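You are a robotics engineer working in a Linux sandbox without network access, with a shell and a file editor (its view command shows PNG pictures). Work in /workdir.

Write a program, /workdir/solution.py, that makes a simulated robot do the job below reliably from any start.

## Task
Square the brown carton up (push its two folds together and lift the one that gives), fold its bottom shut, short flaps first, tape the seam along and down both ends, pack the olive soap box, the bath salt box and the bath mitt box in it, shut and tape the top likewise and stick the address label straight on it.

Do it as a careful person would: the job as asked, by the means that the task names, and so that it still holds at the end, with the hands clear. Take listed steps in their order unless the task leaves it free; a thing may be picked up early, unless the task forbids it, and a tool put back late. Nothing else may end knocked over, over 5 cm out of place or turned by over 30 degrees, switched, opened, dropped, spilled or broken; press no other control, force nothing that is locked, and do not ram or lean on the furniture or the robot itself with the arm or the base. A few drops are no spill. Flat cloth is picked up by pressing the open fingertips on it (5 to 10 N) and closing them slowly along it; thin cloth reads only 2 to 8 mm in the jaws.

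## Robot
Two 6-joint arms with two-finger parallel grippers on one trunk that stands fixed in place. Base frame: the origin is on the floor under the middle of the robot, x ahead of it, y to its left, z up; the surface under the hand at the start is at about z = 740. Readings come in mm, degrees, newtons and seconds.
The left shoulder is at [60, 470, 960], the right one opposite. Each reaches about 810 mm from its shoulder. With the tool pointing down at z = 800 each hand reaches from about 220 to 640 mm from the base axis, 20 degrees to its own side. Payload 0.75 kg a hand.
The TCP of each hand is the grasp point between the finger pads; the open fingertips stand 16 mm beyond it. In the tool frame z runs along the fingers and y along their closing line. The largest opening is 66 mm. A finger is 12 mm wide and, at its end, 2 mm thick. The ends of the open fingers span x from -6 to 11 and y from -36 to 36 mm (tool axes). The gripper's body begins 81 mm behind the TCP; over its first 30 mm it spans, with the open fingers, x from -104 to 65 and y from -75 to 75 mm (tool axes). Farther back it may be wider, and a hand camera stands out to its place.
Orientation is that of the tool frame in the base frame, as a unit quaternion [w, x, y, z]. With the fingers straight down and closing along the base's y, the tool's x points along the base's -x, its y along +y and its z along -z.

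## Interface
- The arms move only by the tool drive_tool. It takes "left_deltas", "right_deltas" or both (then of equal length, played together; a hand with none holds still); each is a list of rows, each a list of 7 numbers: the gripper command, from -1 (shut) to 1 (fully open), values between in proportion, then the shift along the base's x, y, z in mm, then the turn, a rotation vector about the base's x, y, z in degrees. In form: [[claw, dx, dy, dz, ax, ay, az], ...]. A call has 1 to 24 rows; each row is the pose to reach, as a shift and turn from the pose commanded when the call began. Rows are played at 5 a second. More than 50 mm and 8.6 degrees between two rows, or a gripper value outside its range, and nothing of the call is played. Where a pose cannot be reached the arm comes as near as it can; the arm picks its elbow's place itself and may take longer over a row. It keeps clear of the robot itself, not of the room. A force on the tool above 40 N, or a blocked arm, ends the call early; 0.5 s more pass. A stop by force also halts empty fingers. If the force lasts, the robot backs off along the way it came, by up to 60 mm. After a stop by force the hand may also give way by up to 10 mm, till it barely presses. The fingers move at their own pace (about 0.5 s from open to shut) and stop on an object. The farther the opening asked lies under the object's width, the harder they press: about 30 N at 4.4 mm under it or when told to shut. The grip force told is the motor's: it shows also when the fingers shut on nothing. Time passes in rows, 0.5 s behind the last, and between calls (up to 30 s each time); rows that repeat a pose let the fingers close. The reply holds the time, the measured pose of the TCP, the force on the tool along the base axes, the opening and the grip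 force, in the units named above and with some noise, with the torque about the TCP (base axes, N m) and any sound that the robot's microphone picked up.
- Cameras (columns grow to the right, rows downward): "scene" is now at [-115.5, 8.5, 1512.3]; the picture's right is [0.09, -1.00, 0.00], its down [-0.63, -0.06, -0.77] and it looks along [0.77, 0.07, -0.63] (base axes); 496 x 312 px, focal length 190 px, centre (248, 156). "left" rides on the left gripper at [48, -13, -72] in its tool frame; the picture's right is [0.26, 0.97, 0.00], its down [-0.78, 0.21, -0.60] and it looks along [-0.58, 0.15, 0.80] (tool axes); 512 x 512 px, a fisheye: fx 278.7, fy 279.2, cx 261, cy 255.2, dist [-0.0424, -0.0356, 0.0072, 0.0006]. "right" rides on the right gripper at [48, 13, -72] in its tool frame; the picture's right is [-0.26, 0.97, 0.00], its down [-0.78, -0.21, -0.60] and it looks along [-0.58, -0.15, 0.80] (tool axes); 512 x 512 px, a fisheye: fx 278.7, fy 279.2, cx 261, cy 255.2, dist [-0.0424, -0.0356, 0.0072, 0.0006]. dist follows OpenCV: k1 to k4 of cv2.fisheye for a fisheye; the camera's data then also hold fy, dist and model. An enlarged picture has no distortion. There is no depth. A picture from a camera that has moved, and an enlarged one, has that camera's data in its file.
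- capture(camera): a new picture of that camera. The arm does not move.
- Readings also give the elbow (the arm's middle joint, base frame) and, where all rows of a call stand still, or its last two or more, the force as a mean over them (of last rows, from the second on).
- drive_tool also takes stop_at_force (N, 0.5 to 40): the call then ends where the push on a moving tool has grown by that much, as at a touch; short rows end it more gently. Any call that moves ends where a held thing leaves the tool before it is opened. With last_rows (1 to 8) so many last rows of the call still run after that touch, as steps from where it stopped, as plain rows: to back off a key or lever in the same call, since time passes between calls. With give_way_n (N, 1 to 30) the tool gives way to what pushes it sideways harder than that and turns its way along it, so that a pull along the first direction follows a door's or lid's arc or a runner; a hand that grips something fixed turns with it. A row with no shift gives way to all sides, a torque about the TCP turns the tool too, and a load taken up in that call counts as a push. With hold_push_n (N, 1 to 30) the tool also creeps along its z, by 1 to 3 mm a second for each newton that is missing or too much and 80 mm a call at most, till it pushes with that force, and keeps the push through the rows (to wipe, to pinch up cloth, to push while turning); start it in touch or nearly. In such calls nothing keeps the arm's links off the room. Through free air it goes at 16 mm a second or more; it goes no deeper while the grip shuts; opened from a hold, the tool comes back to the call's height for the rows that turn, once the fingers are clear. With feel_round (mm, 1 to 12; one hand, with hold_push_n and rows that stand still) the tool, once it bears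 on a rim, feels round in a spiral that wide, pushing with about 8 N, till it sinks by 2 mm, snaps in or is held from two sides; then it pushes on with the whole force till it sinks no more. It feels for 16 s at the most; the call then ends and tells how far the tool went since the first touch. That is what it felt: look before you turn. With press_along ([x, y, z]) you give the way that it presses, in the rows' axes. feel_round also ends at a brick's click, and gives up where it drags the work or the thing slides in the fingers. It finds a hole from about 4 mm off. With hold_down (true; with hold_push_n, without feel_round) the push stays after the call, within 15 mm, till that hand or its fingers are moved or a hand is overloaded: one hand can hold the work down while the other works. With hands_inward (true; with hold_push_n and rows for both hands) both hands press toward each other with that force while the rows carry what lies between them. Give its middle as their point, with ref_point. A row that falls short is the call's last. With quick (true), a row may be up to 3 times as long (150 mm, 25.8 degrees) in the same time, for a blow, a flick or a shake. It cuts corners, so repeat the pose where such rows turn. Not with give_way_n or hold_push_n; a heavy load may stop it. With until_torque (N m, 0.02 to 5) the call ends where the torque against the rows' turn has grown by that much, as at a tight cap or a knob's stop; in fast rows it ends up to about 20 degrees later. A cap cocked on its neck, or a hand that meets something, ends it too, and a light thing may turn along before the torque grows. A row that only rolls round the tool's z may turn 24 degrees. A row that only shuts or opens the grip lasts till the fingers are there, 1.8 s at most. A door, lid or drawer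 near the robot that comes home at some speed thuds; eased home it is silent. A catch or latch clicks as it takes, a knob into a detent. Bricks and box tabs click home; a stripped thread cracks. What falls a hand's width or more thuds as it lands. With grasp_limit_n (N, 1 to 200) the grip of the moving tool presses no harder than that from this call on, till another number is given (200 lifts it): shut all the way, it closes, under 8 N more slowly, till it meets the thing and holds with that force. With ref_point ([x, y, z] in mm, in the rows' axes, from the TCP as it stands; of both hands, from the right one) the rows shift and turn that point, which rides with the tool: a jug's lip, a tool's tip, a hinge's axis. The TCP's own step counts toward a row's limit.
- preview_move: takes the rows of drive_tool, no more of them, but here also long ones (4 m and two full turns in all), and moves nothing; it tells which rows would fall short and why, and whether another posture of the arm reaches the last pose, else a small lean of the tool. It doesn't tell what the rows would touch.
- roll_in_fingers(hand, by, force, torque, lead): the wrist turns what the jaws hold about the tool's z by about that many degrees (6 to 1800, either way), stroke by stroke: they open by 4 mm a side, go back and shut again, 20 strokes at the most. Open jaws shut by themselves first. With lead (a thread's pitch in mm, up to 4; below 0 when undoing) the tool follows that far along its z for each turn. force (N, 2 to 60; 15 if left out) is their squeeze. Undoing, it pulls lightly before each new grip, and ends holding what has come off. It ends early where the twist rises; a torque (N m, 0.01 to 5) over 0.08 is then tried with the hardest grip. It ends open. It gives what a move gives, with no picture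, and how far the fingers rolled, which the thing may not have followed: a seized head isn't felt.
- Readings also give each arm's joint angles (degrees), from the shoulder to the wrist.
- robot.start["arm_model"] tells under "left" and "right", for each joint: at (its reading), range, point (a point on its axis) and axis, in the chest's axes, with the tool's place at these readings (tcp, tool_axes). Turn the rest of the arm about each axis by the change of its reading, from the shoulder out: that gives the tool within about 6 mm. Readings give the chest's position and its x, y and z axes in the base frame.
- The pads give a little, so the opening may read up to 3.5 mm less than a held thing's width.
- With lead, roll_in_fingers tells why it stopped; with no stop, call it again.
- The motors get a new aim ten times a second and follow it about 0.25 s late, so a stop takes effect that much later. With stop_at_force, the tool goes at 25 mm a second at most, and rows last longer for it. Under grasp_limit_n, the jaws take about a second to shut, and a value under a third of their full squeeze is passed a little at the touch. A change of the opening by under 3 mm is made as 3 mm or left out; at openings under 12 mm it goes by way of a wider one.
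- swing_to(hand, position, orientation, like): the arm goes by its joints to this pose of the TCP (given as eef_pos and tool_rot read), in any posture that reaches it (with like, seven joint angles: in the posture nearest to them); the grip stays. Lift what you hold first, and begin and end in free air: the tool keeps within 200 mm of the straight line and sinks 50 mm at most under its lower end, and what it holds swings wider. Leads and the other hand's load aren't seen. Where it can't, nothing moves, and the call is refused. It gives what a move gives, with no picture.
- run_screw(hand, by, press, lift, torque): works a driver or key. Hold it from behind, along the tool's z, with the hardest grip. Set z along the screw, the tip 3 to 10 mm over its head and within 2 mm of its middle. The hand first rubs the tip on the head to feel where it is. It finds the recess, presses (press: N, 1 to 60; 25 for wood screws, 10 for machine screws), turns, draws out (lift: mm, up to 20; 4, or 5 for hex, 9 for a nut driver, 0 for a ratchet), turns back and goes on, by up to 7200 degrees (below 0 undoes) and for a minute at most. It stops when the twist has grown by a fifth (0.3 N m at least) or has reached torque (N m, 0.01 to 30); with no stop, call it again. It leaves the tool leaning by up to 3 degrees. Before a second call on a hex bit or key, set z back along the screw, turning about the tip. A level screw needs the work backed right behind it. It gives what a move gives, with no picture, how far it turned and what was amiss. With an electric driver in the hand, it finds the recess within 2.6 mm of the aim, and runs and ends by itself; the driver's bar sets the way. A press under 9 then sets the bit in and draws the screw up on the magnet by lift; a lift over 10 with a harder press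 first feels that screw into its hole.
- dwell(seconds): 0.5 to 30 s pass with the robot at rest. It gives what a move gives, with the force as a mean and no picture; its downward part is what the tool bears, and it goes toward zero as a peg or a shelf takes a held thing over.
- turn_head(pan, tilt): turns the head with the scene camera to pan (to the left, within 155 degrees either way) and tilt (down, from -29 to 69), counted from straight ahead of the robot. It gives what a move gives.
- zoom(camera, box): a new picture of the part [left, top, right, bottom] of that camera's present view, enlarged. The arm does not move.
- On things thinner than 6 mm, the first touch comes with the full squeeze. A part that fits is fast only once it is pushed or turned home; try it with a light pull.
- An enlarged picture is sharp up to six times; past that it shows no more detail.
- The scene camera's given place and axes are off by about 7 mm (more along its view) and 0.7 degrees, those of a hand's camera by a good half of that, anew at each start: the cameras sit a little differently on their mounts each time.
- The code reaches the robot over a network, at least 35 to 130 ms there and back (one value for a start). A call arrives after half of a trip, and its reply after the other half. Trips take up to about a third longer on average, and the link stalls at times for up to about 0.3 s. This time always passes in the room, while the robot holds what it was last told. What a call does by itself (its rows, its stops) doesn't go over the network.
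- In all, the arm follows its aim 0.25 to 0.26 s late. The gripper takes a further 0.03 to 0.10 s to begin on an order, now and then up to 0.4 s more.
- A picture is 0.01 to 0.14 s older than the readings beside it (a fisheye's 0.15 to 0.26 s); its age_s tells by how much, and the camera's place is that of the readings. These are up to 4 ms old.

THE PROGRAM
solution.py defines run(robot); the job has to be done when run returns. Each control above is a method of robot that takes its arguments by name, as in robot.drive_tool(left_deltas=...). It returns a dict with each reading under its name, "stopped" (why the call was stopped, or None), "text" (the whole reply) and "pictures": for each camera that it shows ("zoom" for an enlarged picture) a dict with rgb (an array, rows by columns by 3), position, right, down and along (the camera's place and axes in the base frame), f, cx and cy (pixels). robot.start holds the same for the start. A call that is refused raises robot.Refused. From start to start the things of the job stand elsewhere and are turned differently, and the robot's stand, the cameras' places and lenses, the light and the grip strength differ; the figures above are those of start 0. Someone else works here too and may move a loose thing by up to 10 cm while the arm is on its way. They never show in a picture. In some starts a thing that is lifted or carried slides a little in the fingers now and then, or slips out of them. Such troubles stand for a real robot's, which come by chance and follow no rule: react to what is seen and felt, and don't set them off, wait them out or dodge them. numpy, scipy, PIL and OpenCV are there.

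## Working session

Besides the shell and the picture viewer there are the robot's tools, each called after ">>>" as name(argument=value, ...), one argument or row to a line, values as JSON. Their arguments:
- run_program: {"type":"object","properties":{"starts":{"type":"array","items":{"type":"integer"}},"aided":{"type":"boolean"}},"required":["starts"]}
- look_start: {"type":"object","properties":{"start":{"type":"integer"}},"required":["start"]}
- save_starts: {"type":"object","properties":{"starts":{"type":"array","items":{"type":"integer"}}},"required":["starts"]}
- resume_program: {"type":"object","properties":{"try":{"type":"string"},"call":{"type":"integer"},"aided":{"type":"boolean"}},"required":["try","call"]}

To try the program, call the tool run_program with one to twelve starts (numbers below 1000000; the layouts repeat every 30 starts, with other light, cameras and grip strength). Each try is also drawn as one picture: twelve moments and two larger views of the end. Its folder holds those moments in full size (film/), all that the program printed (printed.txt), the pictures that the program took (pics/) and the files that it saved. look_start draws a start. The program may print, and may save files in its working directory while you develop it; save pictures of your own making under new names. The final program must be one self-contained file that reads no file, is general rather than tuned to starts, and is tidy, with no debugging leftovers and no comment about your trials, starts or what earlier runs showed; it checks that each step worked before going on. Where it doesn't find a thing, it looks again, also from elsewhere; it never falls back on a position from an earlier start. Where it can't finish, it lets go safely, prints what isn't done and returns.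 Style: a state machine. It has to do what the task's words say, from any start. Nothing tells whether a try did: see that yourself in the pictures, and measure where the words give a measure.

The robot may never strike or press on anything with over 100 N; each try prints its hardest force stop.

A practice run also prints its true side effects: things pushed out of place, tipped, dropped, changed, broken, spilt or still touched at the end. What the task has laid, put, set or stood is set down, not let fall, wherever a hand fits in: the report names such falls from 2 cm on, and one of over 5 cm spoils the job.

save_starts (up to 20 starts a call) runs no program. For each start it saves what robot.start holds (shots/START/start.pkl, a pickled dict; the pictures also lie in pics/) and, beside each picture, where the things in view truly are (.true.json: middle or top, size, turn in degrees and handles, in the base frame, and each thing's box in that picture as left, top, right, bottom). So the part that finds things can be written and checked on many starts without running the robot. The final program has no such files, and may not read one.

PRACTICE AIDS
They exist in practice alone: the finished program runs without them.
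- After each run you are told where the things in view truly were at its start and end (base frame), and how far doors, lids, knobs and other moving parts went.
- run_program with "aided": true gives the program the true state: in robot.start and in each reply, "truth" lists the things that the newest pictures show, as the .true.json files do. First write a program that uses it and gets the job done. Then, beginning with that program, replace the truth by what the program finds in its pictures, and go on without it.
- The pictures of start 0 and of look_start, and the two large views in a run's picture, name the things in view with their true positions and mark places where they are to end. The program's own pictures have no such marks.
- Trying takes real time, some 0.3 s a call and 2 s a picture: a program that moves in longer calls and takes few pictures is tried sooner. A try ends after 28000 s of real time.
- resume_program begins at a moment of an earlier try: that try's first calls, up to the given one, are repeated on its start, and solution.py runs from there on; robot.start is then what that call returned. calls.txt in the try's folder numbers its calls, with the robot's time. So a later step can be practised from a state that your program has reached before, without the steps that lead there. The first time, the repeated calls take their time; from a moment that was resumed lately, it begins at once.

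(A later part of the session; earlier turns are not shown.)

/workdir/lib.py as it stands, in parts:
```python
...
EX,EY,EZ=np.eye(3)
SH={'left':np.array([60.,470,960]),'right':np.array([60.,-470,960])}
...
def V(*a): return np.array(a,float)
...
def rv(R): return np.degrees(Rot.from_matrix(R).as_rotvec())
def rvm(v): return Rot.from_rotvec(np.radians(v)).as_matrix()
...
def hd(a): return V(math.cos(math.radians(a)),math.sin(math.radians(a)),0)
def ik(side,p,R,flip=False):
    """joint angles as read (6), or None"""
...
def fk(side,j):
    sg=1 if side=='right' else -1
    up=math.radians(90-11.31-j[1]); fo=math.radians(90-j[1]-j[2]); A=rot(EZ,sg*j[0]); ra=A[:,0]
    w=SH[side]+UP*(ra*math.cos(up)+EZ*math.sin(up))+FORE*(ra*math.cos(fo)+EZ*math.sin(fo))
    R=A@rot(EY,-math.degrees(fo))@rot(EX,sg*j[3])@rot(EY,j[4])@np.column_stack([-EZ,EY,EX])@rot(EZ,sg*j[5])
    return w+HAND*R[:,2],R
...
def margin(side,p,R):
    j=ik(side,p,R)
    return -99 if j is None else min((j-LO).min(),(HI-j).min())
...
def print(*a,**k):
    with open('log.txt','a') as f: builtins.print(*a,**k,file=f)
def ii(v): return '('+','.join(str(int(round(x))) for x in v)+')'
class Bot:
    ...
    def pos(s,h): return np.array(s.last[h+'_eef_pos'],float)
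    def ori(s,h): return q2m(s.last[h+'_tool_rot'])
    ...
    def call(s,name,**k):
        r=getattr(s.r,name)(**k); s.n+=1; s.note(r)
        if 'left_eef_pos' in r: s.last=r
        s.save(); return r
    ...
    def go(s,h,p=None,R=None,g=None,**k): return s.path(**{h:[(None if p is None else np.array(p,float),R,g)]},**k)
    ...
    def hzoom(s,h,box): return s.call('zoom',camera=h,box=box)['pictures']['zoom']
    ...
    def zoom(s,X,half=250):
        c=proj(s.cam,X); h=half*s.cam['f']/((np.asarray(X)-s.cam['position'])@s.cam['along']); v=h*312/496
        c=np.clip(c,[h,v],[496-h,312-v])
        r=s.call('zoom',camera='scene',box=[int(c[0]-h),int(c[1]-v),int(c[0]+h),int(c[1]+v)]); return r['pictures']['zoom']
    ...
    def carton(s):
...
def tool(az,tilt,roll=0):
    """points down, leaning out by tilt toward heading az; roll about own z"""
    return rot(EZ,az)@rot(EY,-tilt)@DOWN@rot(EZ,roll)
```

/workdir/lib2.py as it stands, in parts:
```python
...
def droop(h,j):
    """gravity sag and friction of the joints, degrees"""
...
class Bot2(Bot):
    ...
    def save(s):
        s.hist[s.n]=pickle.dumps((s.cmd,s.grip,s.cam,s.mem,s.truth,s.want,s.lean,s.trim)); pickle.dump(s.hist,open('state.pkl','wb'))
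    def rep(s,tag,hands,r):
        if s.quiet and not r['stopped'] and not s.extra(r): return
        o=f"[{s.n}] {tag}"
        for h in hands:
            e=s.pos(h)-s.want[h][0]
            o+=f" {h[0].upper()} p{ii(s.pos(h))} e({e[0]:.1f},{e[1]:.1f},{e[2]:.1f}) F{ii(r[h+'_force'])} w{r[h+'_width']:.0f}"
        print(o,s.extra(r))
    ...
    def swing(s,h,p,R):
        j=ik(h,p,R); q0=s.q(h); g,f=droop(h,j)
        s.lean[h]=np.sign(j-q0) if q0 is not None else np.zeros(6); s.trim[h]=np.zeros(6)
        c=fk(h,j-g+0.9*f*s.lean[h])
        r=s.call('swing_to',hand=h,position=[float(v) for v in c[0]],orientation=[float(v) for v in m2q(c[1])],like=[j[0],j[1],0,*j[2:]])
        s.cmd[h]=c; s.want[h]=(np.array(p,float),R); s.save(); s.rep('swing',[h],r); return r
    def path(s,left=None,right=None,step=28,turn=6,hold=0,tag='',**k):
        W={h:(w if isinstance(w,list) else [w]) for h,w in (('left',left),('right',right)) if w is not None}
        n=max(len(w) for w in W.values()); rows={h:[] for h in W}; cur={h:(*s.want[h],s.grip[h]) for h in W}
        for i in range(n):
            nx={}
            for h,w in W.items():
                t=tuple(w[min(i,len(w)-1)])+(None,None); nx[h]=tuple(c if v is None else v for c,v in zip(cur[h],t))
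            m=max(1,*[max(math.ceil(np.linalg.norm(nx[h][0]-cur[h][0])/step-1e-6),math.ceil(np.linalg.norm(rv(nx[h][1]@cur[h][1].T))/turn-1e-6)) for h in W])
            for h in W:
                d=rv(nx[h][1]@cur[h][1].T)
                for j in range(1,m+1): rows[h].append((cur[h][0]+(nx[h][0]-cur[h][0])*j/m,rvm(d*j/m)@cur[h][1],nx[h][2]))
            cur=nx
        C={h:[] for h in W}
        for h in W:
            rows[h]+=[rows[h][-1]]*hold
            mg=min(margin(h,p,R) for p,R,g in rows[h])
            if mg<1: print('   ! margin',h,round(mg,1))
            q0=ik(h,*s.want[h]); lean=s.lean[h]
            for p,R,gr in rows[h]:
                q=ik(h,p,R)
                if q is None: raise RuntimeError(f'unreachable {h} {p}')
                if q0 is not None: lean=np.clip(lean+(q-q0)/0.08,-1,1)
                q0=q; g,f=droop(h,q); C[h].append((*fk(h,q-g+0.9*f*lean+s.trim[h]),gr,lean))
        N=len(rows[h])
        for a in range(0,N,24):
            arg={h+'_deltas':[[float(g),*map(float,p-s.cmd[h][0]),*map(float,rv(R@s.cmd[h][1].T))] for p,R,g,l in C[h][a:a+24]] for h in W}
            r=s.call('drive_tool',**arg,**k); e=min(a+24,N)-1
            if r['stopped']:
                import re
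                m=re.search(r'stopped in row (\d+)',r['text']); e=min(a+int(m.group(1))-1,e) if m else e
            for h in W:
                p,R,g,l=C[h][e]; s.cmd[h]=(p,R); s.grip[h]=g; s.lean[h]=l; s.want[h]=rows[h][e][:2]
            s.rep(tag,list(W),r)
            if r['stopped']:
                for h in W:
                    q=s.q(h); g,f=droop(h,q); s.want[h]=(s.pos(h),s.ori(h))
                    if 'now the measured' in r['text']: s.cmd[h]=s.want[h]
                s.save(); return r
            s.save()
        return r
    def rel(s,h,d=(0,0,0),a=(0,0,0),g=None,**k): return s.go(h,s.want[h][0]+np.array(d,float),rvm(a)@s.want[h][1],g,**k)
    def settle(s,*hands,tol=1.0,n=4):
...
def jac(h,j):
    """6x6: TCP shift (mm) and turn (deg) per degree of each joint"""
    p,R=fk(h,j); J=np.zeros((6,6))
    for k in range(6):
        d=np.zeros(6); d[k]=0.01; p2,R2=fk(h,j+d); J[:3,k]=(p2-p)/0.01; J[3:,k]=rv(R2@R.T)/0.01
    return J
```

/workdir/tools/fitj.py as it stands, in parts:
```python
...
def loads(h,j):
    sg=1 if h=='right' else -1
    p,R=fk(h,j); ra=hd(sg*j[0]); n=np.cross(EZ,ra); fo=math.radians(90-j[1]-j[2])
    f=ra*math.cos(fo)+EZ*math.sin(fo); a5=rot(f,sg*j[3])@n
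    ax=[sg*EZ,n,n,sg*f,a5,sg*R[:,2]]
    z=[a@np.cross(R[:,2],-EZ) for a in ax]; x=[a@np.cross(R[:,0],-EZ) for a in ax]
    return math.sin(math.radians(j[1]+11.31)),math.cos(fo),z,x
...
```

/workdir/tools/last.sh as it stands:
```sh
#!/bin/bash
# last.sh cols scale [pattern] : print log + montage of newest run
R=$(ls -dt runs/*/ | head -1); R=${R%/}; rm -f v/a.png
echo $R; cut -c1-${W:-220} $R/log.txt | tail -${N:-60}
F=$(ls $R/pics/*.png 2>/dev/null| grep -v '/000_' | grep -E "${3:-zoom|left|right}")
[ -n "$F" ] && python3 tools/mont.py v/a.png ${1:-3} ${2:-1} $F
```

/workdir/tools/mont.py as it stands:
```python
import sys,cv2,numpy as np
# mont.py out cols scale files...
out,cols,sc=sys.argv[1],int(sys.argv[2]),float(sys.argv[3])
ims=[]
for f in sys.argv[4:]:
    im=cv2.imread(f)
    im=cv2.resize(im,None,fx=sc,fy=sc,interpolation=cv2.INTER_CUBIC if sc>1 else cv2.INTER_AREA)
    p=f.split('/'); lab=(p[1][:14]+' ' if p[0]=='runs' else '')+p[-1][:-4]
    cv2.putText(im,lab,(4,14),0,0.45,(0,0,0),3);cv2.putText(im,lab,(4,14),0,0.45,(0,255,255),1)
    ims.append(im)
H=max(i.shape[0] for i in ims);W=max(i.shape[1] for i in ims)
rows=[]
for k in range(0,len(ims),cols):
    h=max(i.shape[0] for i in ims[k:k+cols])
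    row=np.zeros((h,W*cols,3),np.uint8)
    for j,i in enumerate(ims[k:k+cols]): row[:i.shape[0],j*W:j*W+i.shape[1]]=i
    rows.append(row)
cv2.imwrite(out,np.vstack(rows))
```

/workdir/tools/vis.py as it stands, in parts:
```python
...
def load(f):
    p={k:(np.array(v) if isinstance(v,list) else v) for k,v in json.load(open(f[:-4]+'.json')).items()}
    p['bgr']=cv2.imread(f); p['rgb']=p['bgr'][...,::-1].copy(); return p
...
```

View /workdir/v/a.png

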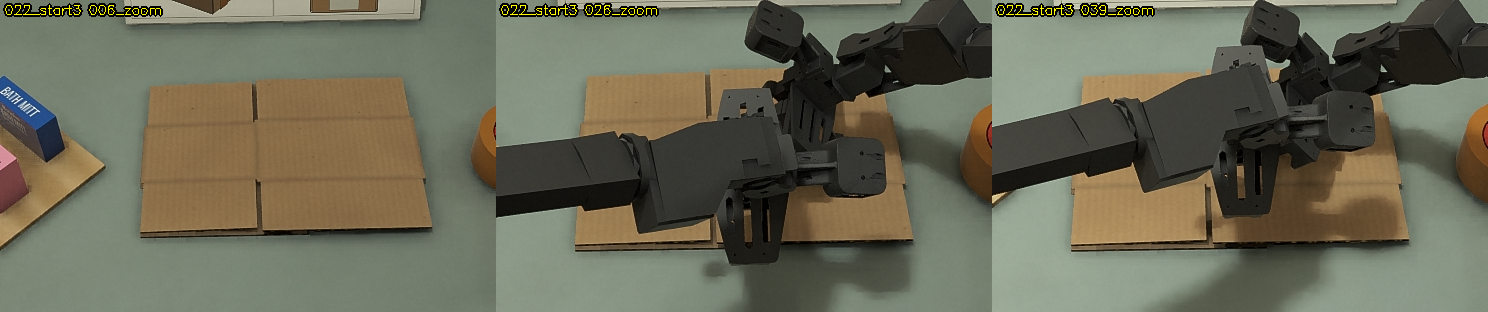

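```bash
cd /workdir && python3 - <<'E'
s=open('lib2.py').read()
s=s.replace("""    def rep(s,tag,hands,r):
        if s.quiet""","""    def rep(s,tag,hands,r):
        with open('loads.pkl','ab') as f:
            for h in hands: pickle.dump((s.n,h,s.cmd[h],s.pos(h),s.ori(h),r[h+'_force'],r[h+'_torque'],r['stopped']),f)
        if s.quiet""",1)
open('lib2.py','w').write(s)
E
cat > solution.py <<'E'
import sys; sys.path.insert(0,'/workdir')
from lib2 import *
def run(robot):
    b=Bot2(robot,('016',5)); b.cut=200
    t=b.truth['brown carton']; C=V(*t['centre']); yaw=t['yaw']; u=hd(yaw); v=hd(yaw+90); C[2]=740
    b.mem.update(C=C,yaw=yaw)
    b.quiet=True
    Rl=tool(yaw+170,35,0); P=C+70*u+15*v+EZ*13-16*Rl[:,2]-6*Rl[:,0]
    b.swing('right',P+EZ*120,Rl); b.go('right',P+EZ*10,g=-1)
    for d in (3,6,10,14): b.go('right',P-EZ*d,step=5); print(b.last['right_force'])
    h='left'; T=44; R=tool(yaw+90,T,90); s,c=math.sin(math.radians(T)),math.cos(math.radians(T))
    H=C+66*u-48*v
    tcp=lambda r,z:H-v*(r+16*s+2*c)+EZ*(z+16*c-2*s)
    b.swing(h,tcp(85,150),R); b.go(h,tcp(85,12),g=-1); b.go(h,tcp(85,-2),step=4,hold=1)
    dz=b.pos(h)[2]-tcp(0,4*s)[2]; print('dz',dz); b.mem['dz']=dz
    b.go(h,tcp(80,10+dz),step=4); b.settle(h)
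    b.quiet=False
    arc=lambda a,r=52:tcp(r*math.cos(math.radians(a)),6+dz+r*math.sin(math.radians(a)))
    b.go(h,tcp(54,10+dz),step=4); b.carton()
    b.go(h,tcp(54,5+dz),step=2); b.carton(); b.hzoom(h,[200,160,340,300])
    for a in (6,12,20,30,45):
        b.go(h,arc(a),step=4); b.carton()
    b.zoom(C+70*u,260)
E
python3 tools/dry.py 3
```

```text
dry done 20
```

>>> resume_program(
  try="016_start3",
  call=5,
  aided=true,
)

```text
start 3: the program ran to its end; ended at 33 s after 23 calls; force stops 0; side effects: parcel back is still touched; parcel back bottom is still touched; picture: runs/023_start3/film.png
truly, at the start (base frame, mm): olive soap box middle [395.0, 375.0, 776.0], turned -132.0 degrees; brown carton inside top [439.0, 23.0, 813.0], turned -89.0 degrees; bath salt box middle [426.0, 293.0, 781.0], turned -132.0 degrees; bath mitt box middle [507.0, 267.0, 779.0], turned -132.0 degrees; address label middle [475.0, -552.0, 815.0], turned -69.0 degrees; brown carton back bottom flap middle [400.0, -118.0, 751.0], turned to 0.0 degrees (shut 90.0, open 0.0); brown carton back wall middle [484.0, -116.0, 751.0], turned to 178.0 degrees (shut 90.0, open 0.0); brown carton front bottom flap middle [397.0, 22.0, 742.0], turned to 0.0 degrees (shut 90.0, open 0.0); brown carton left bottom flap middle [400.0, 52.0, 748.0], turned to 0.0 degrees (shut 90.0, open 0.0); brown carton left wall middle [480.0, 54.0, 748.0], turned to 2.0 degrees (shut 90.0, open 0.0); brown carton back top flap middle [568.0, -114.0, 751.0], turned to 0.0 degrees (shut 90.0, open 0.0); red tape gun middle [432.0, -338.0, 769.0], turned -8.0 degrees; gift board middle [439.0, 308.0, 744.0], turned -132.0 degrees; brown carton front top flap middle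 [565.0, 26.0, 742.0], turned to 0.0 degrees (shut 90.0, open 0.0); brown carton left top flap middle [560.0, 56.0, 748.0], turned to 0.0 degrees (shut 90.0, open 0.0)
truly, at the end (base frame, mm): brown carton middle [488.0, 27.0, 744.0], turned -88.0 degrees; olive soap box middle [395.0, 375.0, 776.0], turned -132.0 degrees; brown carton inside top [449.0, 26.0, 818.0], turned -88.0 degrees; bath salt box middle [426.0, 293.0, 781.0], turned -132.0 degrees; bath mitt box middle [507.0, 267.0, 779.0], turned -132.0 degrees; address label middle [475.0, -552.0, 815.0], turned -69.0 degrees; brown carton back wall middle [493.0, -113.0, 753.0], turned to 178.0 degrees (shut 90.0, open 0.0); brown carton back bottom flap middle [410.0, -115.0, 765.0], turned to -12.9 degrees (shut 90.0, open 0.0); brown carton front bottom flap middle [404.0, 24.0, 748.0], turned to 0.0 degrees (shut 90.0, open 0.0); brown carton back top flap middle [576.0, -110.0, 750.0], turned to -2.1 degrees (shut 90.0, open 0.0); brown carton front top flap middle [572.0, 30.0, 742.0], turned to 2.7 degrees (shut 90.0, open 0.0); brown carton left wall middle [487.0, 57.0, 750.0], turned to 2.0 degrees (shut 90.0, open 0.0); brown carton right bottom flap middle [413.0, -145.0, 750.0], turned to -0.1 degrees (shut 90.0, open 0.0); brown carton left bottom flap middle [407.0, 55.0, 754.0], turned to 0.0 degrees (shut 90.0, open 0.0); brown carton left top flap middle [567.0, 60.0, 748.0], turned to -2.1 degrees (shut 90.0, open 0.0); red tape gun middle [432.0, -338.0, 769.0], turned -8.0 degrees
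truly, parts that move: brown carton back bottom flap turns from 90 (shut) to 0 (open) degrees: 0 at the start, -12.9 to 0.5 on the way, -12.9 at the end; brown carton back wall turns from 90 (shut) to 0 (open) degrees: 178 at the start, 178 to 178 on the way, 178 at the end; brown carton front bottom flap turns from 90 (shut) to 0 (open) degrees: 0 at the start, 0 to 0 on the way, 0 at the end; brown carton left bottom flap turns from 90 (shut) to 0 (open) degrees: 0 at the start, 0 to 0 on the way, 0 at the end; brown carton left wall turns from 90 (shut) to 0 (open) degrees: 2 at the start, 2 to 2 on the way, 2 at the end; brown carton back top flap turns from 90 (shut) to 0 (open) degrees: 0 at the start, -2.1 to 0 on the way, -2.1 at the end; brown carton front top flap turns from 90 (shut) to 0 (open) degrees: 0 at the start, 0 to 2.7 on the way, 2.7 at the end; brown carton left top flap turns from 90 (shut) to 0 (open) degrees: 0 at the start, -2.1 to 0 on the way, -2.1 at the end
```

```bash
cd /workdir && tools/last.sh 3 1 '0[1-9]._'
```

```text
runs/023_start3
[-7.4, -5.8, 5.2]
[-8.7, -6.2, 7.0]
[-8.6, -7.4, 10.8]
[-8.2, -7.8, 11.8]
dz -0.9987535463363884
[20]  L p(360,-46,758) e(-7.9,-2.5,-1.4) F(-6,13,5) w0 
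   T[20] BBF=-1 LW=2 C(485,28,742) yaw=-88 tilt=0
[21]  L p(361,-48,756) e(-6.8,-3.5,1.6) F(-6,10,6) w0 
   T[21] LW=2 C(485,27,742) yaw=-88 tilt=0
[23]  L p(361,-48,756) e(-9.2,-3.9,-4.1) F(0,-6,-8) w0 
   T[23] LW=2
[24]  L p(361,-47,760) e(-9.5,-3.2,-5.6) F(1,-12,-10) w0 
   T[24] BBF=-4 LW=2
[25]  L p(362,-47,766) e(-11.1,-3.0,-7.4) F(2,-12,-11) w0 
   T[25] BBF=-7 LW=2
[26]  L p(363,-47,771) e(-13.9,-2.8,-10.4) F(-2,-2,-9) w0 
   T[26] BBF=-9 LW=2 FTF=1
[27]  L p(366,-49,780) e(-19.2,-4.9,-12.1) F(-4,-3,-10) w0 
   T[27] BBF=-13 LW=2 BTF=-2 FTF=3 LTF=-2
```

View /workdir/v/a.png

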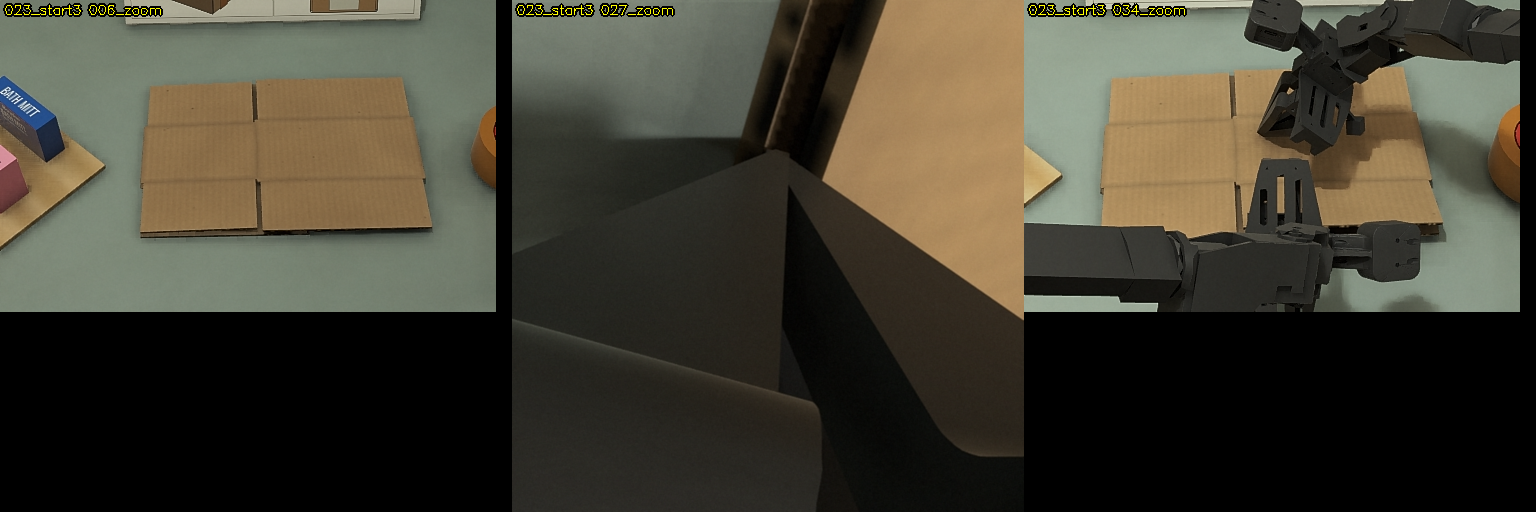

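```bash
cd /workdir
cat > solution.py <<'E'
import sys; sys.path.insert(0,'/workdir')
from lib2 import *
def run(robot):
    b=Bot2(robot,('016',5)); b.cut=100; b.quiet=True
    rng=np.random.default_rng(1)
    for (Pl,Rl,Pr,Rr) in [(V(330,170,740),tool(-45,0),V(320,-180,740),tool(45,0,90)),(V(330,120,740),tool(-60,40,0),V(320,-130,740),tool(70,35,90))]:
        P={'left':Pl-16*Rl[:,2]+EZ*2,'right':Pr-16*Rr[:,2]+EZ*1}; R={'left':Rl,'right':Rr}
        for h in SH: b.swing(h,P[h]+EZ*100,R[h])
        b.path(**{h:(P[h]+EZ*10,None,-1) for h in SH})
        for i in range(14):
            d=V(0,0,-2-2*i) if i<4 else V(*rng.uniform(-6,6,2),-rng.uniform(4,12))
            a=V(0,0,0) if i<8 else rng.uniform(-3,3,3)
            b.path(**{h:(P[h]+d,rvm(a)@R[h]) for h in SH},step=5,hold=2)
        b.path(**{h:(P[h]+EZ*100,None) for h in SH})
E
python3 tools/dry.py 3
```

```text
   ! margin left -4.7 <- 
dry done 2
```

>>> resume_program(
  try="016_start3",
  call=5,
)

```text
start 3: the program ran to its end; ended at 59 s after 36 calls; force stops 1, the hardest at 58 N; side effects: none; picture: runs/024_start3/film.png
truly, at the start (base frame, mm): olive soap box middle [395.0, 375.0, 776.0], turned -132.0 degrees; brown carton inside top [439.0, 23.0, 813.0], turned -89.0 degrees; bath salt box middle [426.0, 293.0, 781.0], turned -132.0 degrees; bath mitt box middle [507.0, 267.0, 779.0], turned -132.0 degrees; address label middle [475.0, -552.0, 815.0], turned -69.0 degrees; brown carton back bottom flap middle [400.0, -118.0, 751.0], turned to 0.0 degrees (shut 90.0, open 0.0); brown carton back wall middle [484.0, -116.0, 751.0], turned to 178.0 degrees (shut 90.0, open 0.0); brown carton front bottom flap middle [397.0, 22.0, 742.0], turned to 0.0 degrees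 (shut 90.0, open 0.0); brown carton left bottom flap middle [400.0, 52.0, 748.0], turned to 0.0 degrees (shut 90.0, open 0.0); brown carton left wall middle [480.0, 54.0, 748.0], turned to 2.0 degrees (shut 90.0, open 0.0); brown carton back top flap middle [568.0, -114.0, 751.0], turned to 0.0 degrees (shut 90.0, open 0.0); red tape gun middle [432.0, -338.0, 769.0], turned -8.0 degrees; gift board middle [439.0, 308.0, 744.0], turned -132.0 degrees; brown carton front top flap middle [565.0, 26.0, 742.0], turned to 0.0 degrees (shut 90.0, open 0.0); brown carton left top flap middle [560.0, 56.0, 748.0], turned to 0.0 degrees (shut 90.0, open 0.0)
truly, at the end (base frame, mm): brown carton middle [481.0, 24.0, 742.0], turned -89.0 degrees; olive soap box middle [395.0, 375.0, 776.0], turned -132.0 degrees; brown carton inside top [439.0, 23.0, 813.0], turned -89.0 degrees; bath salt box middle [426.0, 293.0, 781.0], turned -132.0 degrees; bath mitt box middle [507.0, 267.0, 779.0], turned -132.0 degrees; address label middle [475.0, -552.0, 815.0], turned -69.0 degrees; brown carton back bottom flap middle [400.0, -118.0, 751.0], turned to 0.0 degrees (shut 90.0, open 0.0); brown carton right bottom flap middle [405.0, -148.0, 744.0], turned to -0.0 degrees (shut 90.0, open 0.0); brown carton left bottom flap middle [400.0, 52.0, 748.0], turned to 0.0 degrees (shut 90.0, open 0.0); brown carton front bottom flap middle [397.0, 22.0, 742.0], turned to 0.0 degrees (shut 90.0, open 0.0); brown carton back wall middle [484.0, -116.0, 751.0], turned to 178.0 degrees (shut 90.0, open 0.0); brown carton left wall middle [480.0, 54.0, 748.0], turned to 2.0 degrees (shut 90.0, open 0.0); gift board middle [439.0, 308.0, 744.0], turned -132.0 degrees; red tape gun middle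 [432.0, -338.0, 769.0], turned -8.0 degrees; brown carton left top flap middle [560.0, 56.0, 748.0], turned to 0.0 degrees (shut 90.0, open 0.0); brown carton back top flap middle [568.0, -114.0, 751.0], turned to 0.0 degrees (shut 90.0, open 0.0)
truly, parts that move: brown carton back bottom flap turns from 90 (shut) to 0 (open) degrees: 0 at the start, 0 to 0 on the way, 0 at the end; brown carton back wall turns from 90 (shut) to 0 (open) degrees: 178 at the start, 178 to 178 on the way, 178 at the end; brown carton front bottom flap turns from 90 (shut) to 0 (open) degrees: 0 at the start, 0 to 0 on the way, 0 at the end; brown carton left bottom flap turns from 90 (shut) to 0 (open) degrees: 0 at the start, 0 to 0 on the way, 0 at the end; brown carton left wall turns from 90 (shut) to 0 (open) degrees: 2 at the start, 2 to 2 on the way, 2 at the end; brown carton back top flap turns from 90 (shut) to 0 (open) degrees: 0 at the start, 0 to 0 on the way, 0 at the end; brown carton front top flap turns from 90 (shut) to 0 (open) degrees: 0 at the start, 0 to 0 on the way, 0 at the end; brown carton left top flap turns from 90 (shut) to 0 (open) degrees: 0 at the start, 0 to 0 on the way, 0 at the end
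```

```bash
cd /workdir && tools/last.sh; cat > tools/fitk.py <<'E'
import sys,glob; sys.path.insert(0,'/workdir')
from lib2 import *
from builtins import print
np.set_printoptions(precision=2)
def loadall(pat):
    o=[]
    for f in sorted(glob.glob(f'runs/{pat}*/loads.pkl')):
        with open(f,'rb') as g:
            while 1:
                try: o.append(pickle.load(g))
                except EOFError: break
    return o
if __name__=='__main__':
  A=[];B=[]
  for n,h,c,p,R,F,T,st in loadall(sys.argv[1]):
    if st: continue
    m=ik(h,p,R); J=jac(h,m); tau=J[:3].T@np.array(F)*180/np.pi/1000+J[3:].T@np.array(T)
    A.append(np.radians(m-ik(h,*c)-droop(h,m)[0])); B.append(tau)
    if len(sys.argv)>2 and h==sys.argv[2]: print(n,p,np.array(F),np.degrees(A[-1]),tau)
  A=np.array(A);B=np.array(B)
  for k in range(6): print(k,np.polyfit(A[:,k],B[:,k],1),round(np.corrcoef(A[:,k],B[:,k])[0,1],2),np.degrees(A[:,k]).std().round(2),B[:,k].std().round(2))
E
python3 tools/fitk.py 024 left
```

```text
runs/024_start3
[32]  L p(329,125,758) e(0.9,-0.0,13.7) F(-4,6,11) w0 R p(320,-136,750) e(-0.3,6.7,6.8) F(-2,-2,3) w0 stopped in row 4 (left hand): the force on the tool passed its limit at 58 N (the readings are from 
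   ! margin left -4.7
6 [330.4 169.5 858.6] [ 1.4 -2.2  3.9] [-0.01 -0.69 -0.44 -0.11  0.16  0.09] [ 0.15 -1.54 -1.62  0.13 -0.22  0.02]
8 [329.7 170.3 769.5] [ 1.7 -2.1  2.6] [-0.09 -1.07  0.04  0.07 -0.15  0.03] [ 0.03 -1.3  -1.41  0.06 -0.28  0.03]
9 [327.7 172.6 755.5] [-3.   2.7  2.9] [-0.12 -0.78  0.08  0.13  0.43 -0.04] [ 0.2  -0.06  1.44  0.04  1.08 -0.03]
10 [328.  172.4 755.1] [-2.7  4.3  8.4] [-0.1  -1.01  0.12  0.05  0.55  0.03] [-0.4  -2.04  0.83 -0.08  1.31  0.05]
11 [328.1 172.4 755. ] [-4.9  6.  13.3] [-0.12 -1.28  0.15  0.05  0.82  0.02] [-0.19 -3.42  1.08 -0.02  1.88  0.04]
12 [328.2 172.4 755. ] [-8.5  9.9 19.2] [-0.13 -1.56  0.2   0.05  1.11  0.01] [-0.14 -4.86  2.07 -0.    2.79  0.01]
13 [328.1 172.3 755.1] [ 1.8 -5.5  1.4] [ 0.66  0.5  -0.74  0.06  0.87  0.7 ] [ 0.94 -1.25 -2.15  0.28 -0.67 -0.  ]
14 [329.3 171.8 754.8] [-17.1  17.6  23.9] [ 0.15 -1.56  1.07  0.1   1.3   0.14] [ 0.4  -4.62  5.85  0.07  4.95 -0.04]
15 [330.5 170.6 755. ] [-4.1  4.9 16.3] [ 0.09 -0.88 -0.13  0.12  1.6   0.07] [-0.17 -4.88 -0.03  0.03  1.71  0.07]
16 [329.5 171.4 755.4] [ 7.3 -6.9  0.9] [-0.45 -0.18 -0.36 -0.07 -0.33 -0.11] [-0.32 -2.13 -4.21 -0.09 -1.72  0.  ]
17 [329.1 171.2 755.6] [ 5.1 -6.   0.1] [ 0.    0.08 -0.41  0.04  0.14  0.11] [ 0.05 -1.35 -3.12  0.02 -1.27  0.03]
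18 [330.2 171.2 755. ] [-8.8 13.7 21.8] [-0.5  -1.76  0.6  -0.69  0.61 -0.03] [-0.97 -5.44  2.68 -0.47  3.16 -0.1 ]
19 [333.6 170.3 755.3] [-1.6 -0.4  5.3] [ 0.43 -0.33 -0.01  0.55  0.29 -0.31] [ 0.53 -1.65 -0.38  0.28  0.44  0.06]
20 [334.4 169.4 755.2] [-7.9 11.9 16.7] [-0.88 -1.65  0.64 -0.29  0.3  -0.27] [-0.87 -4.12  2.54 -0.34  2.7  -0.02]
21 [333.1 170.6 755.4] [ 9.1 -5.4  0.3] [-0.62  0.12 -0.82 -0.77  0.06  0.54] [-1.19 -1.92 -4.16 -0.37 -1.77 -0.05]
22 [333.2 169.9 755.1] [-10.5  13.2  22.7] [-0.72 -1.9   0.66  0.52  0.66 -0.24] [-0.55 -5.67  2.84 -0.05  3.45  0.1 ]
23 [330.5 170.2 855.4] [-0.2  0.7 -5.5] [-0.08  0.9   0.56  0.44 -0.73 -0.2 ] [-0.17  2.07  1.38  0.03 -0.09  0.04]
24 [325.8 128.6 854. ] [ 6.2 -5.6 -3.8] [-0.15  0.7  -0.6  -1.22  0.11  1.14] [-0.44  0.74 -2.05  0.06 -0.05 -0.04]
26 [325.4 128.  764.6] [-0.8  3.   4.3] [ 0.06 -0.51  0.32  1.13 -0.03 -0.99] [-0.52 -1.08  0.42  0.02 -0.19 -0.03]
27 [325.7 126.9 757.4] [-7.9  9.6 17.5] [ 0.06 -1.24  0.55  0.72  0.1  -0.47] [ 0.17 -4.65  1.74 -0.16  0.07 -0.03]
28 [326.2 126.3 757.3] [-10.8  12.3  22.6] [ 0.08 -1.47  0.65  1.04  0.35 -0.72] [ 0.35 -6.03  2.29 -0.13  0.19  0.08]
29 [326.6 125.8 757.3] [-11.4  14.7  26.9] [ 0.06 -1.75  0.72  0.91  0.43 -0.65] [ 0.02 -7.45  2.26 -0.17  0.39 -0.01]
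30 [326.9 125.6 757.2] [-13.5  17.5  28.9] [ 0.04 -2.1   0.73  0.58  0.1  -0.32] [ 0.02 -7.6   3.32 -0.24  0.13 -0.03]
31 [326.9 125.5 757.3] [ 3.5 -1.7 10.3] [-0.02 -1.38 -1.01  0.35 -0.31  0.12] [-0.72 -5.   -3.72  0.21  1.55 -0.06]
33 [327.7 121.3 757.1] [-9.8 16.8 27.8] [-0.6  -2.31  0.66  0.14  0.94 -0.03] [-1.08 -7.86  2.19  0.03  0.36 -0.02]
34 [327.5 122.5 757.7] [ 2.6 -6.6 -3.5] [ 1.27 -0.65 -0.65  0.68  0.47 -0.45] [ 0.82  0.05 -2.19  0.03  0.74  0.05]
35 [328.3 119.8 757.3] [-4.6  6.5  4.9] [-0.41 -1.42  0.43  1.05  0.58 -0.96] [-0.14 -0.79  2.02 -0.07 -0.27  0.02]
36 [325.7 120.4 757.6] [ 4.5 -7.4 -1.3] [  -0.59   -0.86   -1.24   -5.78   -0.12 -354.74] [ 0.41 -0.97 -3.2   0.02  0.93 -0.02]
37 [330.8 119.8 757.3] [-6.6  6.5 15.6] [ 0.73 -1.86  0.25  0.72  0.38 -0.3 ] [ 0.59 -4.66  0.66 -0.23  0.58 -0.05]
38 [330.2 122.5 757.6] [-0.6 -0.6 -2. ] [ 0.89 -0.63 -0.03  0.66  1.05 -0.35] [0.34 0.59 0.17 0.   0.14 0.08]
39 [334.5 119.7 757.1] [-9.  13.  19.8] [-0.29 -2.23  0.46  0.38  0.25 -0.12] [-0.39 -5.18  2.46 -0.17  0.1  -0.05]
40 [330.2 119.7 757.4] [ 4.3 -4.  -4.6] [ 0.09 -0.64 -0.56  0.17 -0.07  0.11] [-0.41  1.12 -1.15  0.11 -0.2  -0.06]
41 [325.9 124.6 859.2] [ 0.9  1.5 -4.2] [ 0.34  0.29 -0.08  0.7   0.43 -0.07] [-0.61  1.74  1.39 -0.04 -0.49  0.01]
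0 [51.1  -0.08] 0.79 0.43 0.49
1 [166.12  -0.08] 0.8 0.76 2.74
2 [209.15   0.2 ] 0.9 0.5 2.04
3 [ 1.04 -0.03] 0.11 0.95 0.16
4 [82.56  0.18] 0.61 0.54 1.28
5 [ 0.   -0.01] 0.03 43.33 0.05
```

```bash
cd /workdir
cat >> lib2.py <<'E'
KJ=V(55,265,227,25,110,10)
def compliance(h,q):
    J=jac(h,q)[:3]*180/np.pi; return J@np.diag(1/KJ)@J.T/1000
E
python3 - <<'E'
import sys; sys.path.insert(0,'/workdir'); sys.path.insert(0,'/workdir/tools')
from fitk import *
np.set_printoptions(precision=1)
d=pickle.load(open('runs/023_start3/state.pkl','rb'))
for n,h,c,p,R,F,T,st in loadall('023'):
    w=pickle.loads(d[n])[5][h]; q=ik(h,p,R); Cm=compliance(h,q)
    print(n,h,p-w[0],np.linalg.solve(Cm,p-w[0]),F)
print(Cm)
E
```

```text
6 right [-2.9  2.   0.8] [-2.  -1.3  1.1] [-8.1, -6.1, 1.2]
7 right [-1.7  1.1  1.5] [-2.5 -2.1  2.4] [-3.3, -3.7, 3.1]
8 right [-0.3  1.5  2.6] [-1.1 -0.8  2. ] [-7.4, -5.8, 5.2]
9 right [0.8 2.2 5.4] [-1.6 -1.4  3.7] [-8.7, -6.2, 7.0]
10 right [1.8 3.6 9.4] [-2.5 -2.3  6.4] [-8.6, -7.4, 10.8]
11 right [ 2.7  4.5 13. ] [-3.9 -3.7  9.2] [-8.2, -7.8, 11.8]
12 left [-2.4 -0.1  1.4] [-2.   2.9  1.9] [-3.9, 12.7, 1.1]
13 left [-0.6  0.8  1. ] [-1.7  2.9  2.4] [-3.1, 11.5, 4.5]
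14 left [-0.4 -0.8  3.8] [-1.9  3.1  3.9] [-3.3, 13.1, 6.8]
15 left [-1.4 -1.1 -1.7] [ 1.1 -2.4 -2.3] [0.3, -2.1, -5.5]
16 left [ 0.1 -0.3  1.4] [-0.6  0.9  1.3] [3.9, -13.7, -7.4]
17 left [ 1.  -0.4  2.8] [-0.8  1.4  2.2] [-2.8, 10.9, 4.4]
18 left [ 1.7 -1.7  1.9] [ 1.4 -2.3 -0.6] [-3.5, 12.7, 3.6]
19 left [ 1.5 -1.4  1.5] [ 1.3 -2.1 -0.6] [3.6, -11.7, -5.5]
20 left [-7.9 -2.5 -1.4] [-2.4  1.7  0.9] [-6.3, 13.4, 5.1]
21 left [-6.8 -3.5  1.6] [-2.6  2.2  2.6] [-5.9, 9.8, 5.5]
23 left [-9.2 -3.9 -4.1] [-0.3 -2.2 -2.7] [-0.2, -6.1, -8.0]
24 left [-9.5 -3.2 -5.6] [-0.1 -2.4 -3.5] [1.3, -12.5, -9.7]
25 left [-11.1  -3.   -7.4] [-0.3 -2.3 -4.2] [1.6, -12.0, -10.7]
26 left [-13.9  -2.8 -10.4] [-0.8 -2.1 -5.3] [-2.3, -1.9, -9.1]
27 left [-19.2  -4.9 -12.1] [-1.8 -1.9 -5.5] [-4.2, -3.3, -9.9]
[[ 5.5  2.6  0.8]
 [ 2.6  2.5 -0.8]
 [ 0.8 -0.8  2.2]]
```

```bash
cd /workdir && python3 - <<'E'
s=open('lib2.py').read()
a=s.index("    def path(s,left"); b=s.index("    def rel(s,h")
new='''    def path(s,left=None,right=None,step=28,turn=6,hold=0,tag='',**k):
        """waypoints (p,R,grip,force the tip exerts); None keeps"""
        W={h:(w if isinstance(w,list) else [w]) for h,w in (('left',left),('right',right)) if w is not None}
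        n=max(len(w) for w in W.values()); rows={h:[] for h in W}
        cur={h:(*s.want[h],s.grip[h],s.mem.get('F'+h,V(0,0,0))) for h in W}
        for i in range(n):
            nx={}
            for h,w in W.items():
                t=tuple(w[min(i,len(w)-1)])+(None,)*3; nx[h]=tuple(c if v is None else v for c,v in zip(cur[h],t))
            m=max(1,*[max(math.ceil(np.linalg.norm(nx[h][0]-cur[h][0])/step-1e-6),math.ceil(np.linalg.norm(nx[h][3]-cur[h][3])/4-1e-6),math.ceil(np.linalg.norm(rv(nx[h][1]@cur[h][1].T))/turn-1e-6)) for h in W])
            for h in W:
                d=rv(nx[h][1]@cur[h][1].T)
                for j in range(1,m+1): rows[h].append((cur[h][0]+(nx[h][0]-cur[h][0])*j/m,rvm(d*j/m)@cur[h][1],nx[h][2],cur[h][3]+(nx[h][3]-cur[h][3])*j/m))
            cur=nx
        C={h:[] for h in W}
        for h in W:
            rows[h]+=[rows[h][-1]]*hold
            mg=min(margin(h,r[0],r[1]) for r in rows[h])
            if mg<1: print('   ! margin',h,round(mg,1),ik(h,*rows[h][-1][:2]))
            flex=lambda q,F:jac(h,q)[:3].T@F*3.283/KJ if F.any() else 0
            q0=ik(h,*s.want[h]); lean=s.lean[h]
            if q0 is not None: q0=q0+flex(q0,s.mem.get('F'+h,V(0,0,0)))
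            for p,R,gr,F in rows[h]:
                q=ik(h,p,R)
                if q is None: raise RuntimeError(f'unreachable {h} {p}')
                g,f=droop(h,q); q=q+flex(q,F)
                if q0 is not None: lean=np.clip(lean+(q-q0)/0.08,-1,1)
                q0=q; C[h].append((*fk(h,q-g+0.9*f*lean+s.trim[h]),gr,lean))
        N=len(rows[h])
        for a in range(0,N,24):
            arg={h+'_deltas':[[float(g),*map(float,p-s.cmd[h][0]),*map(float,rv(R@s.cmd[h][1].T))] for p,R,g,l in C[h][a:a+24]] for h in W}
            r=s.call('drive_tool',**arg,**k); e=min(a+24,N)-1
            if r['stopped']:
                import re
                m=re.search(r'stopped in row (\\d+)',r['text']); e=min(a+int(m.group(1))-1,e) if m else e
            for h in W:
                p,R,g,l=C[h][e]; s.cmd[h]=(p,R); s.grip[h]=g; s.lean[h]=l; s.want[h]=rows[h][e][:2]; s.mem['F'+h]=rows[h][e][3]
            s.rep(tag,list(W),r)
            if r['stopped']:
                for h in W:
                    s.want[h]=(s.pos(h),s.ori(h)); s.mem['F'+h]=V(0,0,0)
                    if 'now the measured' in r['text']: s.cmd[h]=s.want[h]
                s.save(); return r
            s.save()
        return r
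    def go(s,h,p=None,R=None,g=None,F=None,**k): return s.path(**{h:[(None if p is None else np.array(p,float),R,g,None if F is None else np.array(F,float))]},**k)
    def force(s,h):
        """what the tip exerts, from how far the arm is held back"""
        return s.mem.get('F'+h,0)+np.linalg.solve(compliance(h,s.q(h)),s.want[h][0]-s.pos(h))
'''
s=s[:a]+new+s[b:]
s=s.replace("""F{ii(r[h+'_force'])} w""","""F{ii(r[h+'_force'])} f{ii(s.force(h))} w""")
s=s.replace("s.cmd[h]=c; s.want[h]=(np.array(p,float),R);","s.cmd[h]=c; s.want[h]=(np.array(p,float),R); s.mem['F'+h]=V(0,0,0);")
open('lib2.py','w').write(s)
E
cat > solution.py <<'E'
import sys; sys.path.insert(0,'/workdir')
from lib2 import *
def run(robot):
    b=Bot2(robot,('016',5)); b.cut=200
    t=b.truth['brown carton']; C=V(*t['centre']); yaw=t['yaw']; u=hd(yaw); v=hd(yaw+90); C[2]=740
    b.mem.update(C=C,yaw=yaw)
    b.quiet=True
    Rl=tool(yaw+185,35,0); P=C+70*u+5*v+EZ*13-16*Rl[:,2]-6*Rl[:,0]
    b.swing('right',P+EZ*120,Rl); b.go('right',P+EZ*10,g=-1); b.go('right',P-EZ*1,step=5)
    b.quiet=False; b.go('right',b.pos('right'),F=(0,0,-20)); b.quiet=True
    h='left'; T=44; R=tool(yaw+90,T,90); s,c=math.sin(math.radians(T)),math.cos(math.radians(T))
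    H=C+60*u-48*v
    tcp=lambda r,z:H-v*(r+16*s+2*c)+EZ*(z+16*c-2*s)
    b.swing(h,tcp(85,150),R); b.go(h,tcp(85,12),g=-1); b.go(h,tcp(85,-2),step=4,hold=1)
    dz=b.pos(h)[2]-tcp(0,4*s)[2]; print('dz',dz); b.mem['dz']=dz
    b.go(h,tcp(80,10+dz),step=4); b.settle(h)
    b.quiet=False
    def arc(a,r=64,ft=4,fr=4):
        s,c=math.sin(math.radians(a)),math.cos(math.radians(a))
        return (tcp(r*c,7+dz+r*s),None,None,fr*(c*v-s*EZ)+ft*(s*v+c*EZ))
    b.go(h,tcp(63,10+dz),step=4); b.go(h,F=3*v); b.carton()
    b.go(h,tcp(63,5+dz),step=2); b.carton()
    for a in (6,15,25,35,45,60,75,90):
        b.path(left=arc(a,ft=min(4,a/4)),step=4); b.carton()
    b.zoom(C+70*u,260)
    for a in (75,60,45,30):
        b.path(left=arc(a,60,0,0),step=6); b.carton()
    b.rel(h,(-30,0,0)); b.call('dwell',seconds=10); b.carton()
E
python3 tools/dry.py 3
```

```text
dry done 34
```

>>> resume_program(
  try="016_start3",
  call=5,
  aided=true,
)

```text
start 3: the program ran to its end; ended at 51 s after 27 calls; force stops 0; side effects: parcel back is still touched; picture: runs/025_start3/film.png
truly, at the start (base frame, mm): olive soap box middle [395.0, 375.0, 776.0], turned -132.0 degrees; brown carton inside top [439.0, 23.0, 813.0], turned -89.0 degrees; bath salt box middle [426.0, 293.0, 781.0], turned -132.0 degrees; bath mitt box middle [507.0, 267.0, 779.0], turned -132.0 degrees; address label middle [475.0, -552.0, 815.0], turned -69.0 degrees; brown carton back bottom flap middle [400.0, -118.0, 751.0], turned to 0.0 degrees (shut 90.0, open 0.0); brown carton back wall middle [484.0, -116.0, 751.0], turned to 178.0 degrees (shut 90.0, open 0.0); brown carton front bottom flap middle [397.0, 22.0, 742.0], turned to 0.0 degrees (shut 90.0, open 0.0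); brown carton left bottom flap middle [400.0, 52.0, 748.0], turned to 0.0 degrees (shut 90.0, open 0.0); brown carton left wall middle [480.0, 54.0, 748.0], turned to 2.0 degrees (shut 90.0, open 0.0); brown carton back top flap middle [568.0, -114.0, 751.0], turned to 0.0 degrees (shut 90.0, open 0.0); red tape gun middle [432.0, -338.0, 769.0], turned -8.0 degrees; gift board middle [439.0, 308.0, 744.0], turned -132.0 degrees; brown carton front top flap middle [565.0, 26.0, 742.0], turned to 0.0 degrees (shut 90.0, open 0.0); brown carton left top flap middle [560.0, 56.0, 748.0], turned to 0.0 degrees (shut 90.0, open 0.0)
truly, at the end (base frame, mm): olive soap box middle [395.0, 375.0, 776.0], turned -132.0 degrees; brown carton inside top [439.0, 21.0, 813.0], turned -89.0 degrees; bath salt box middle [426.0, 293.0, 781.0], turned -132.0 degrees; bath mitt box middle [507.0, 267.0, 779.0], turned -132.0 degrees; address label middle [475.0, -552.0, 815.0], turned -69.0 degrees; brown carton back wall middle [484.0, -118.0, 751.0], turned to 178.0 degrees (shut 90.0, open 0.0); brown carton front bottom flap middle [397.0, 20.0, 742.0], turned to 0.0 degrees (shut 90.0, open 0.0); brown carton back top flap middle [567.0, -117.0, 751.0], turned to 0.0 degrees (shut 90.0, open 0.0); brown carton back bottom flap middle [409.0, -120.0, 774.0], turned to -40.9 degrees (shut 90.0, open 0.0); brown carton left wall middle [480.0, 51.0, 748.0], turned to 2.0 degrees (shut 90.0, open 0.0); brown carton front top flap middle [565.0, 23.0, 742.0], turned to 0.0 degrees (shut 90.0, open 0.0); brown carton left bottom flap middle [400.0, 50.0, 748.0], turned to 0.0 degrees (shut 90.0, open 0.0); brown carton left top flap middle [560.0, 53.0, 748.0], turned to 0.0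 degrees (shut 90.0, open 0.0); brown carton right bottom flap middle [404.0, -150.0, 744.0], turned to -0.1 degrees (shut 90.0, open 0.0); red tape gun middle [432.0, -338.0, 769.0], turned -8.0 degrees; carton leaflet middle [820.0, -39.0, 873.0], turned -88.0 degrees
truly, parts that move: brown carton back bottom flap turns from 90 (shut) to 0 (open) degrees: 0 at the start, -84.1 to 0.6 on the way, -40.9 at the end; brown carton back wall turns from 90 (shut) to 0 (open) degrees: 178 at the start, 178 to 178 on the way, 178 at the end; brown carton front bottom flap turns from 90 (shut) to 0 (open) degrees: 0 at the start, 0 to 0 on the way, 0 at the end; brown carton left bottom flap turns from 90 (shut) to 0 (open) degrees: 0 at the start, 0 to 0 on the way, 0 at the end; brown carton left wall turns from 90 (shut) to 0 (open) degrees: 2 at the start, 2 to 2 on the way, 2 at the end; brown carton back top flap turns from 90 (shut) to 0 (open) degrees: 0 at the start, 0 to 0 on the way, 0 at the end; brown carton front top flap turns from 90 (shut) to 0 (open) degrees: 0 at the start, 0 to 0 on the way, 0 at the end; brown carton left top flap turns from 90 (shut) to 0 (open) degrees: 0 at the start, 0 to 0 on the way, 0 at the end
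```

```bash
cd /workdir && tools/last.sh 3 1 '0[1-9]._'
```

```text
runs/025_start3
[9]  R p(487,-48,768) e(0.4,-0.7,-2.2) F(1,4,22) f(-2,-2,-18) w0 
dz -1.1987535463363201
[15]  L p(354,-40,758) e(-4.5,-1.9,-0.7) F(-6,12,4) f(1,0,0) w0 
[16]  L p(355,-40,758) e(-3.8,-2.0,-0.5) F(-5,-1,0) f(4,0,0) w0 
   T[16] BBF=-1 LW=2 C(480,23,742) yaw=-89 tilt=0
[17]  L p(355,-40,756) e(-3.4,-2.3,1.9) F(-11,14,9) f(5,-1,-2) w0 
   T[17] LW=2 C(480,23,742) yaw=-89 tilt=0
[18]  L p(355,-41,761) e(-2.8,-2.4,-1.8) F(-2,-15,-10) f(3,4,4) w0 
   T[18] BBF=-4 LW=2 C(480,23,742) yaw=-89 tilt=0
[19]  L p(356,-41,771) e(-3.3,-2.6,-1.3) F(-1,-16,-12) f(4,3,5) w0 
   T[19] BBF=-12 LW=2 C(481,23,742) yaw=-89 tilt=0
[20]  L p(358,-41,780) e(-5.0,-2.6,-2.8) F(-6,-8,-10) f(5,3,4) w0 
   T[20] BBF=-20 LW=2 C(481,22,742) yaw=-89 tilt=0
[21]  L p(363,-41,792) e(-5.7,-2.8,-1.1) F(-6,-4,-8) f(6,1,1) w0 
   T[21] BBF=-30 LW=2 C(481,22,742) yaw=-89 tilt=0
[22]  L p(369,-41,800) e(-7.0,-2.9,-0.9) F(-10,1,-4) f(8,-1,-1) w0 
   T[22] BBF=-38 LW=2 C(481,22,742) yaw=-89 tilt=0
[23]  L p(389,-39,816) e(-0.1,-1.5,4.8) F(-7,0,-4) f(7,-2,-5) w0 
   T[23] BBF=-59 LW=2 C(481,22,742) yaw=-89 tilt=0
[24]  L p(405,-34,814) e(0.3,3.0,-3.3) F(-10,12,2) f(6,-2,-2) w0 
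   T[24] BBF=-72 LW=2 C(481,22,742) yaw=-89 tilt=0
[25]  L p(417,-35,814) e(-4.1,2.4,-5.8) F(-10,11,4) f(7,-4,-4) w0 
   T[25] BBF=-84 LW=2 C(481,22,742) yaw=-89 tilt=0
[27]  L p(403,-38,808) e(-3.3,-0.5,-6.1) F(5,-18,-8) f(-2,3,4) w0 
   T[27] BBF=-67 LW=2
[28]  L p(390,-38,805) e(-1.8,-0.5,-3.2) F(6,-16,-7) f(-1,2,2) w0 
   T[28] BBF=-56 LW=2
[29]  L p(379,-38,796) e(-0.4,-0.1,-1.9) F(1,-6,1) f(-1,2,2) w0 
   T[29] BBF=-45 LW=2
[30]  L p(370,-39,787) e(0.5,-0.9,1.5) F(0,1,3) f(0,1,0) w0 
   T[30] BBF=-41 LW=2
[31]  L p(339,-38,786) e(-0.1,-0.0,-0.2) F(4,-14,-7) f(0,0,0) w0 
   T[32] BBF=-41 LW=2
```

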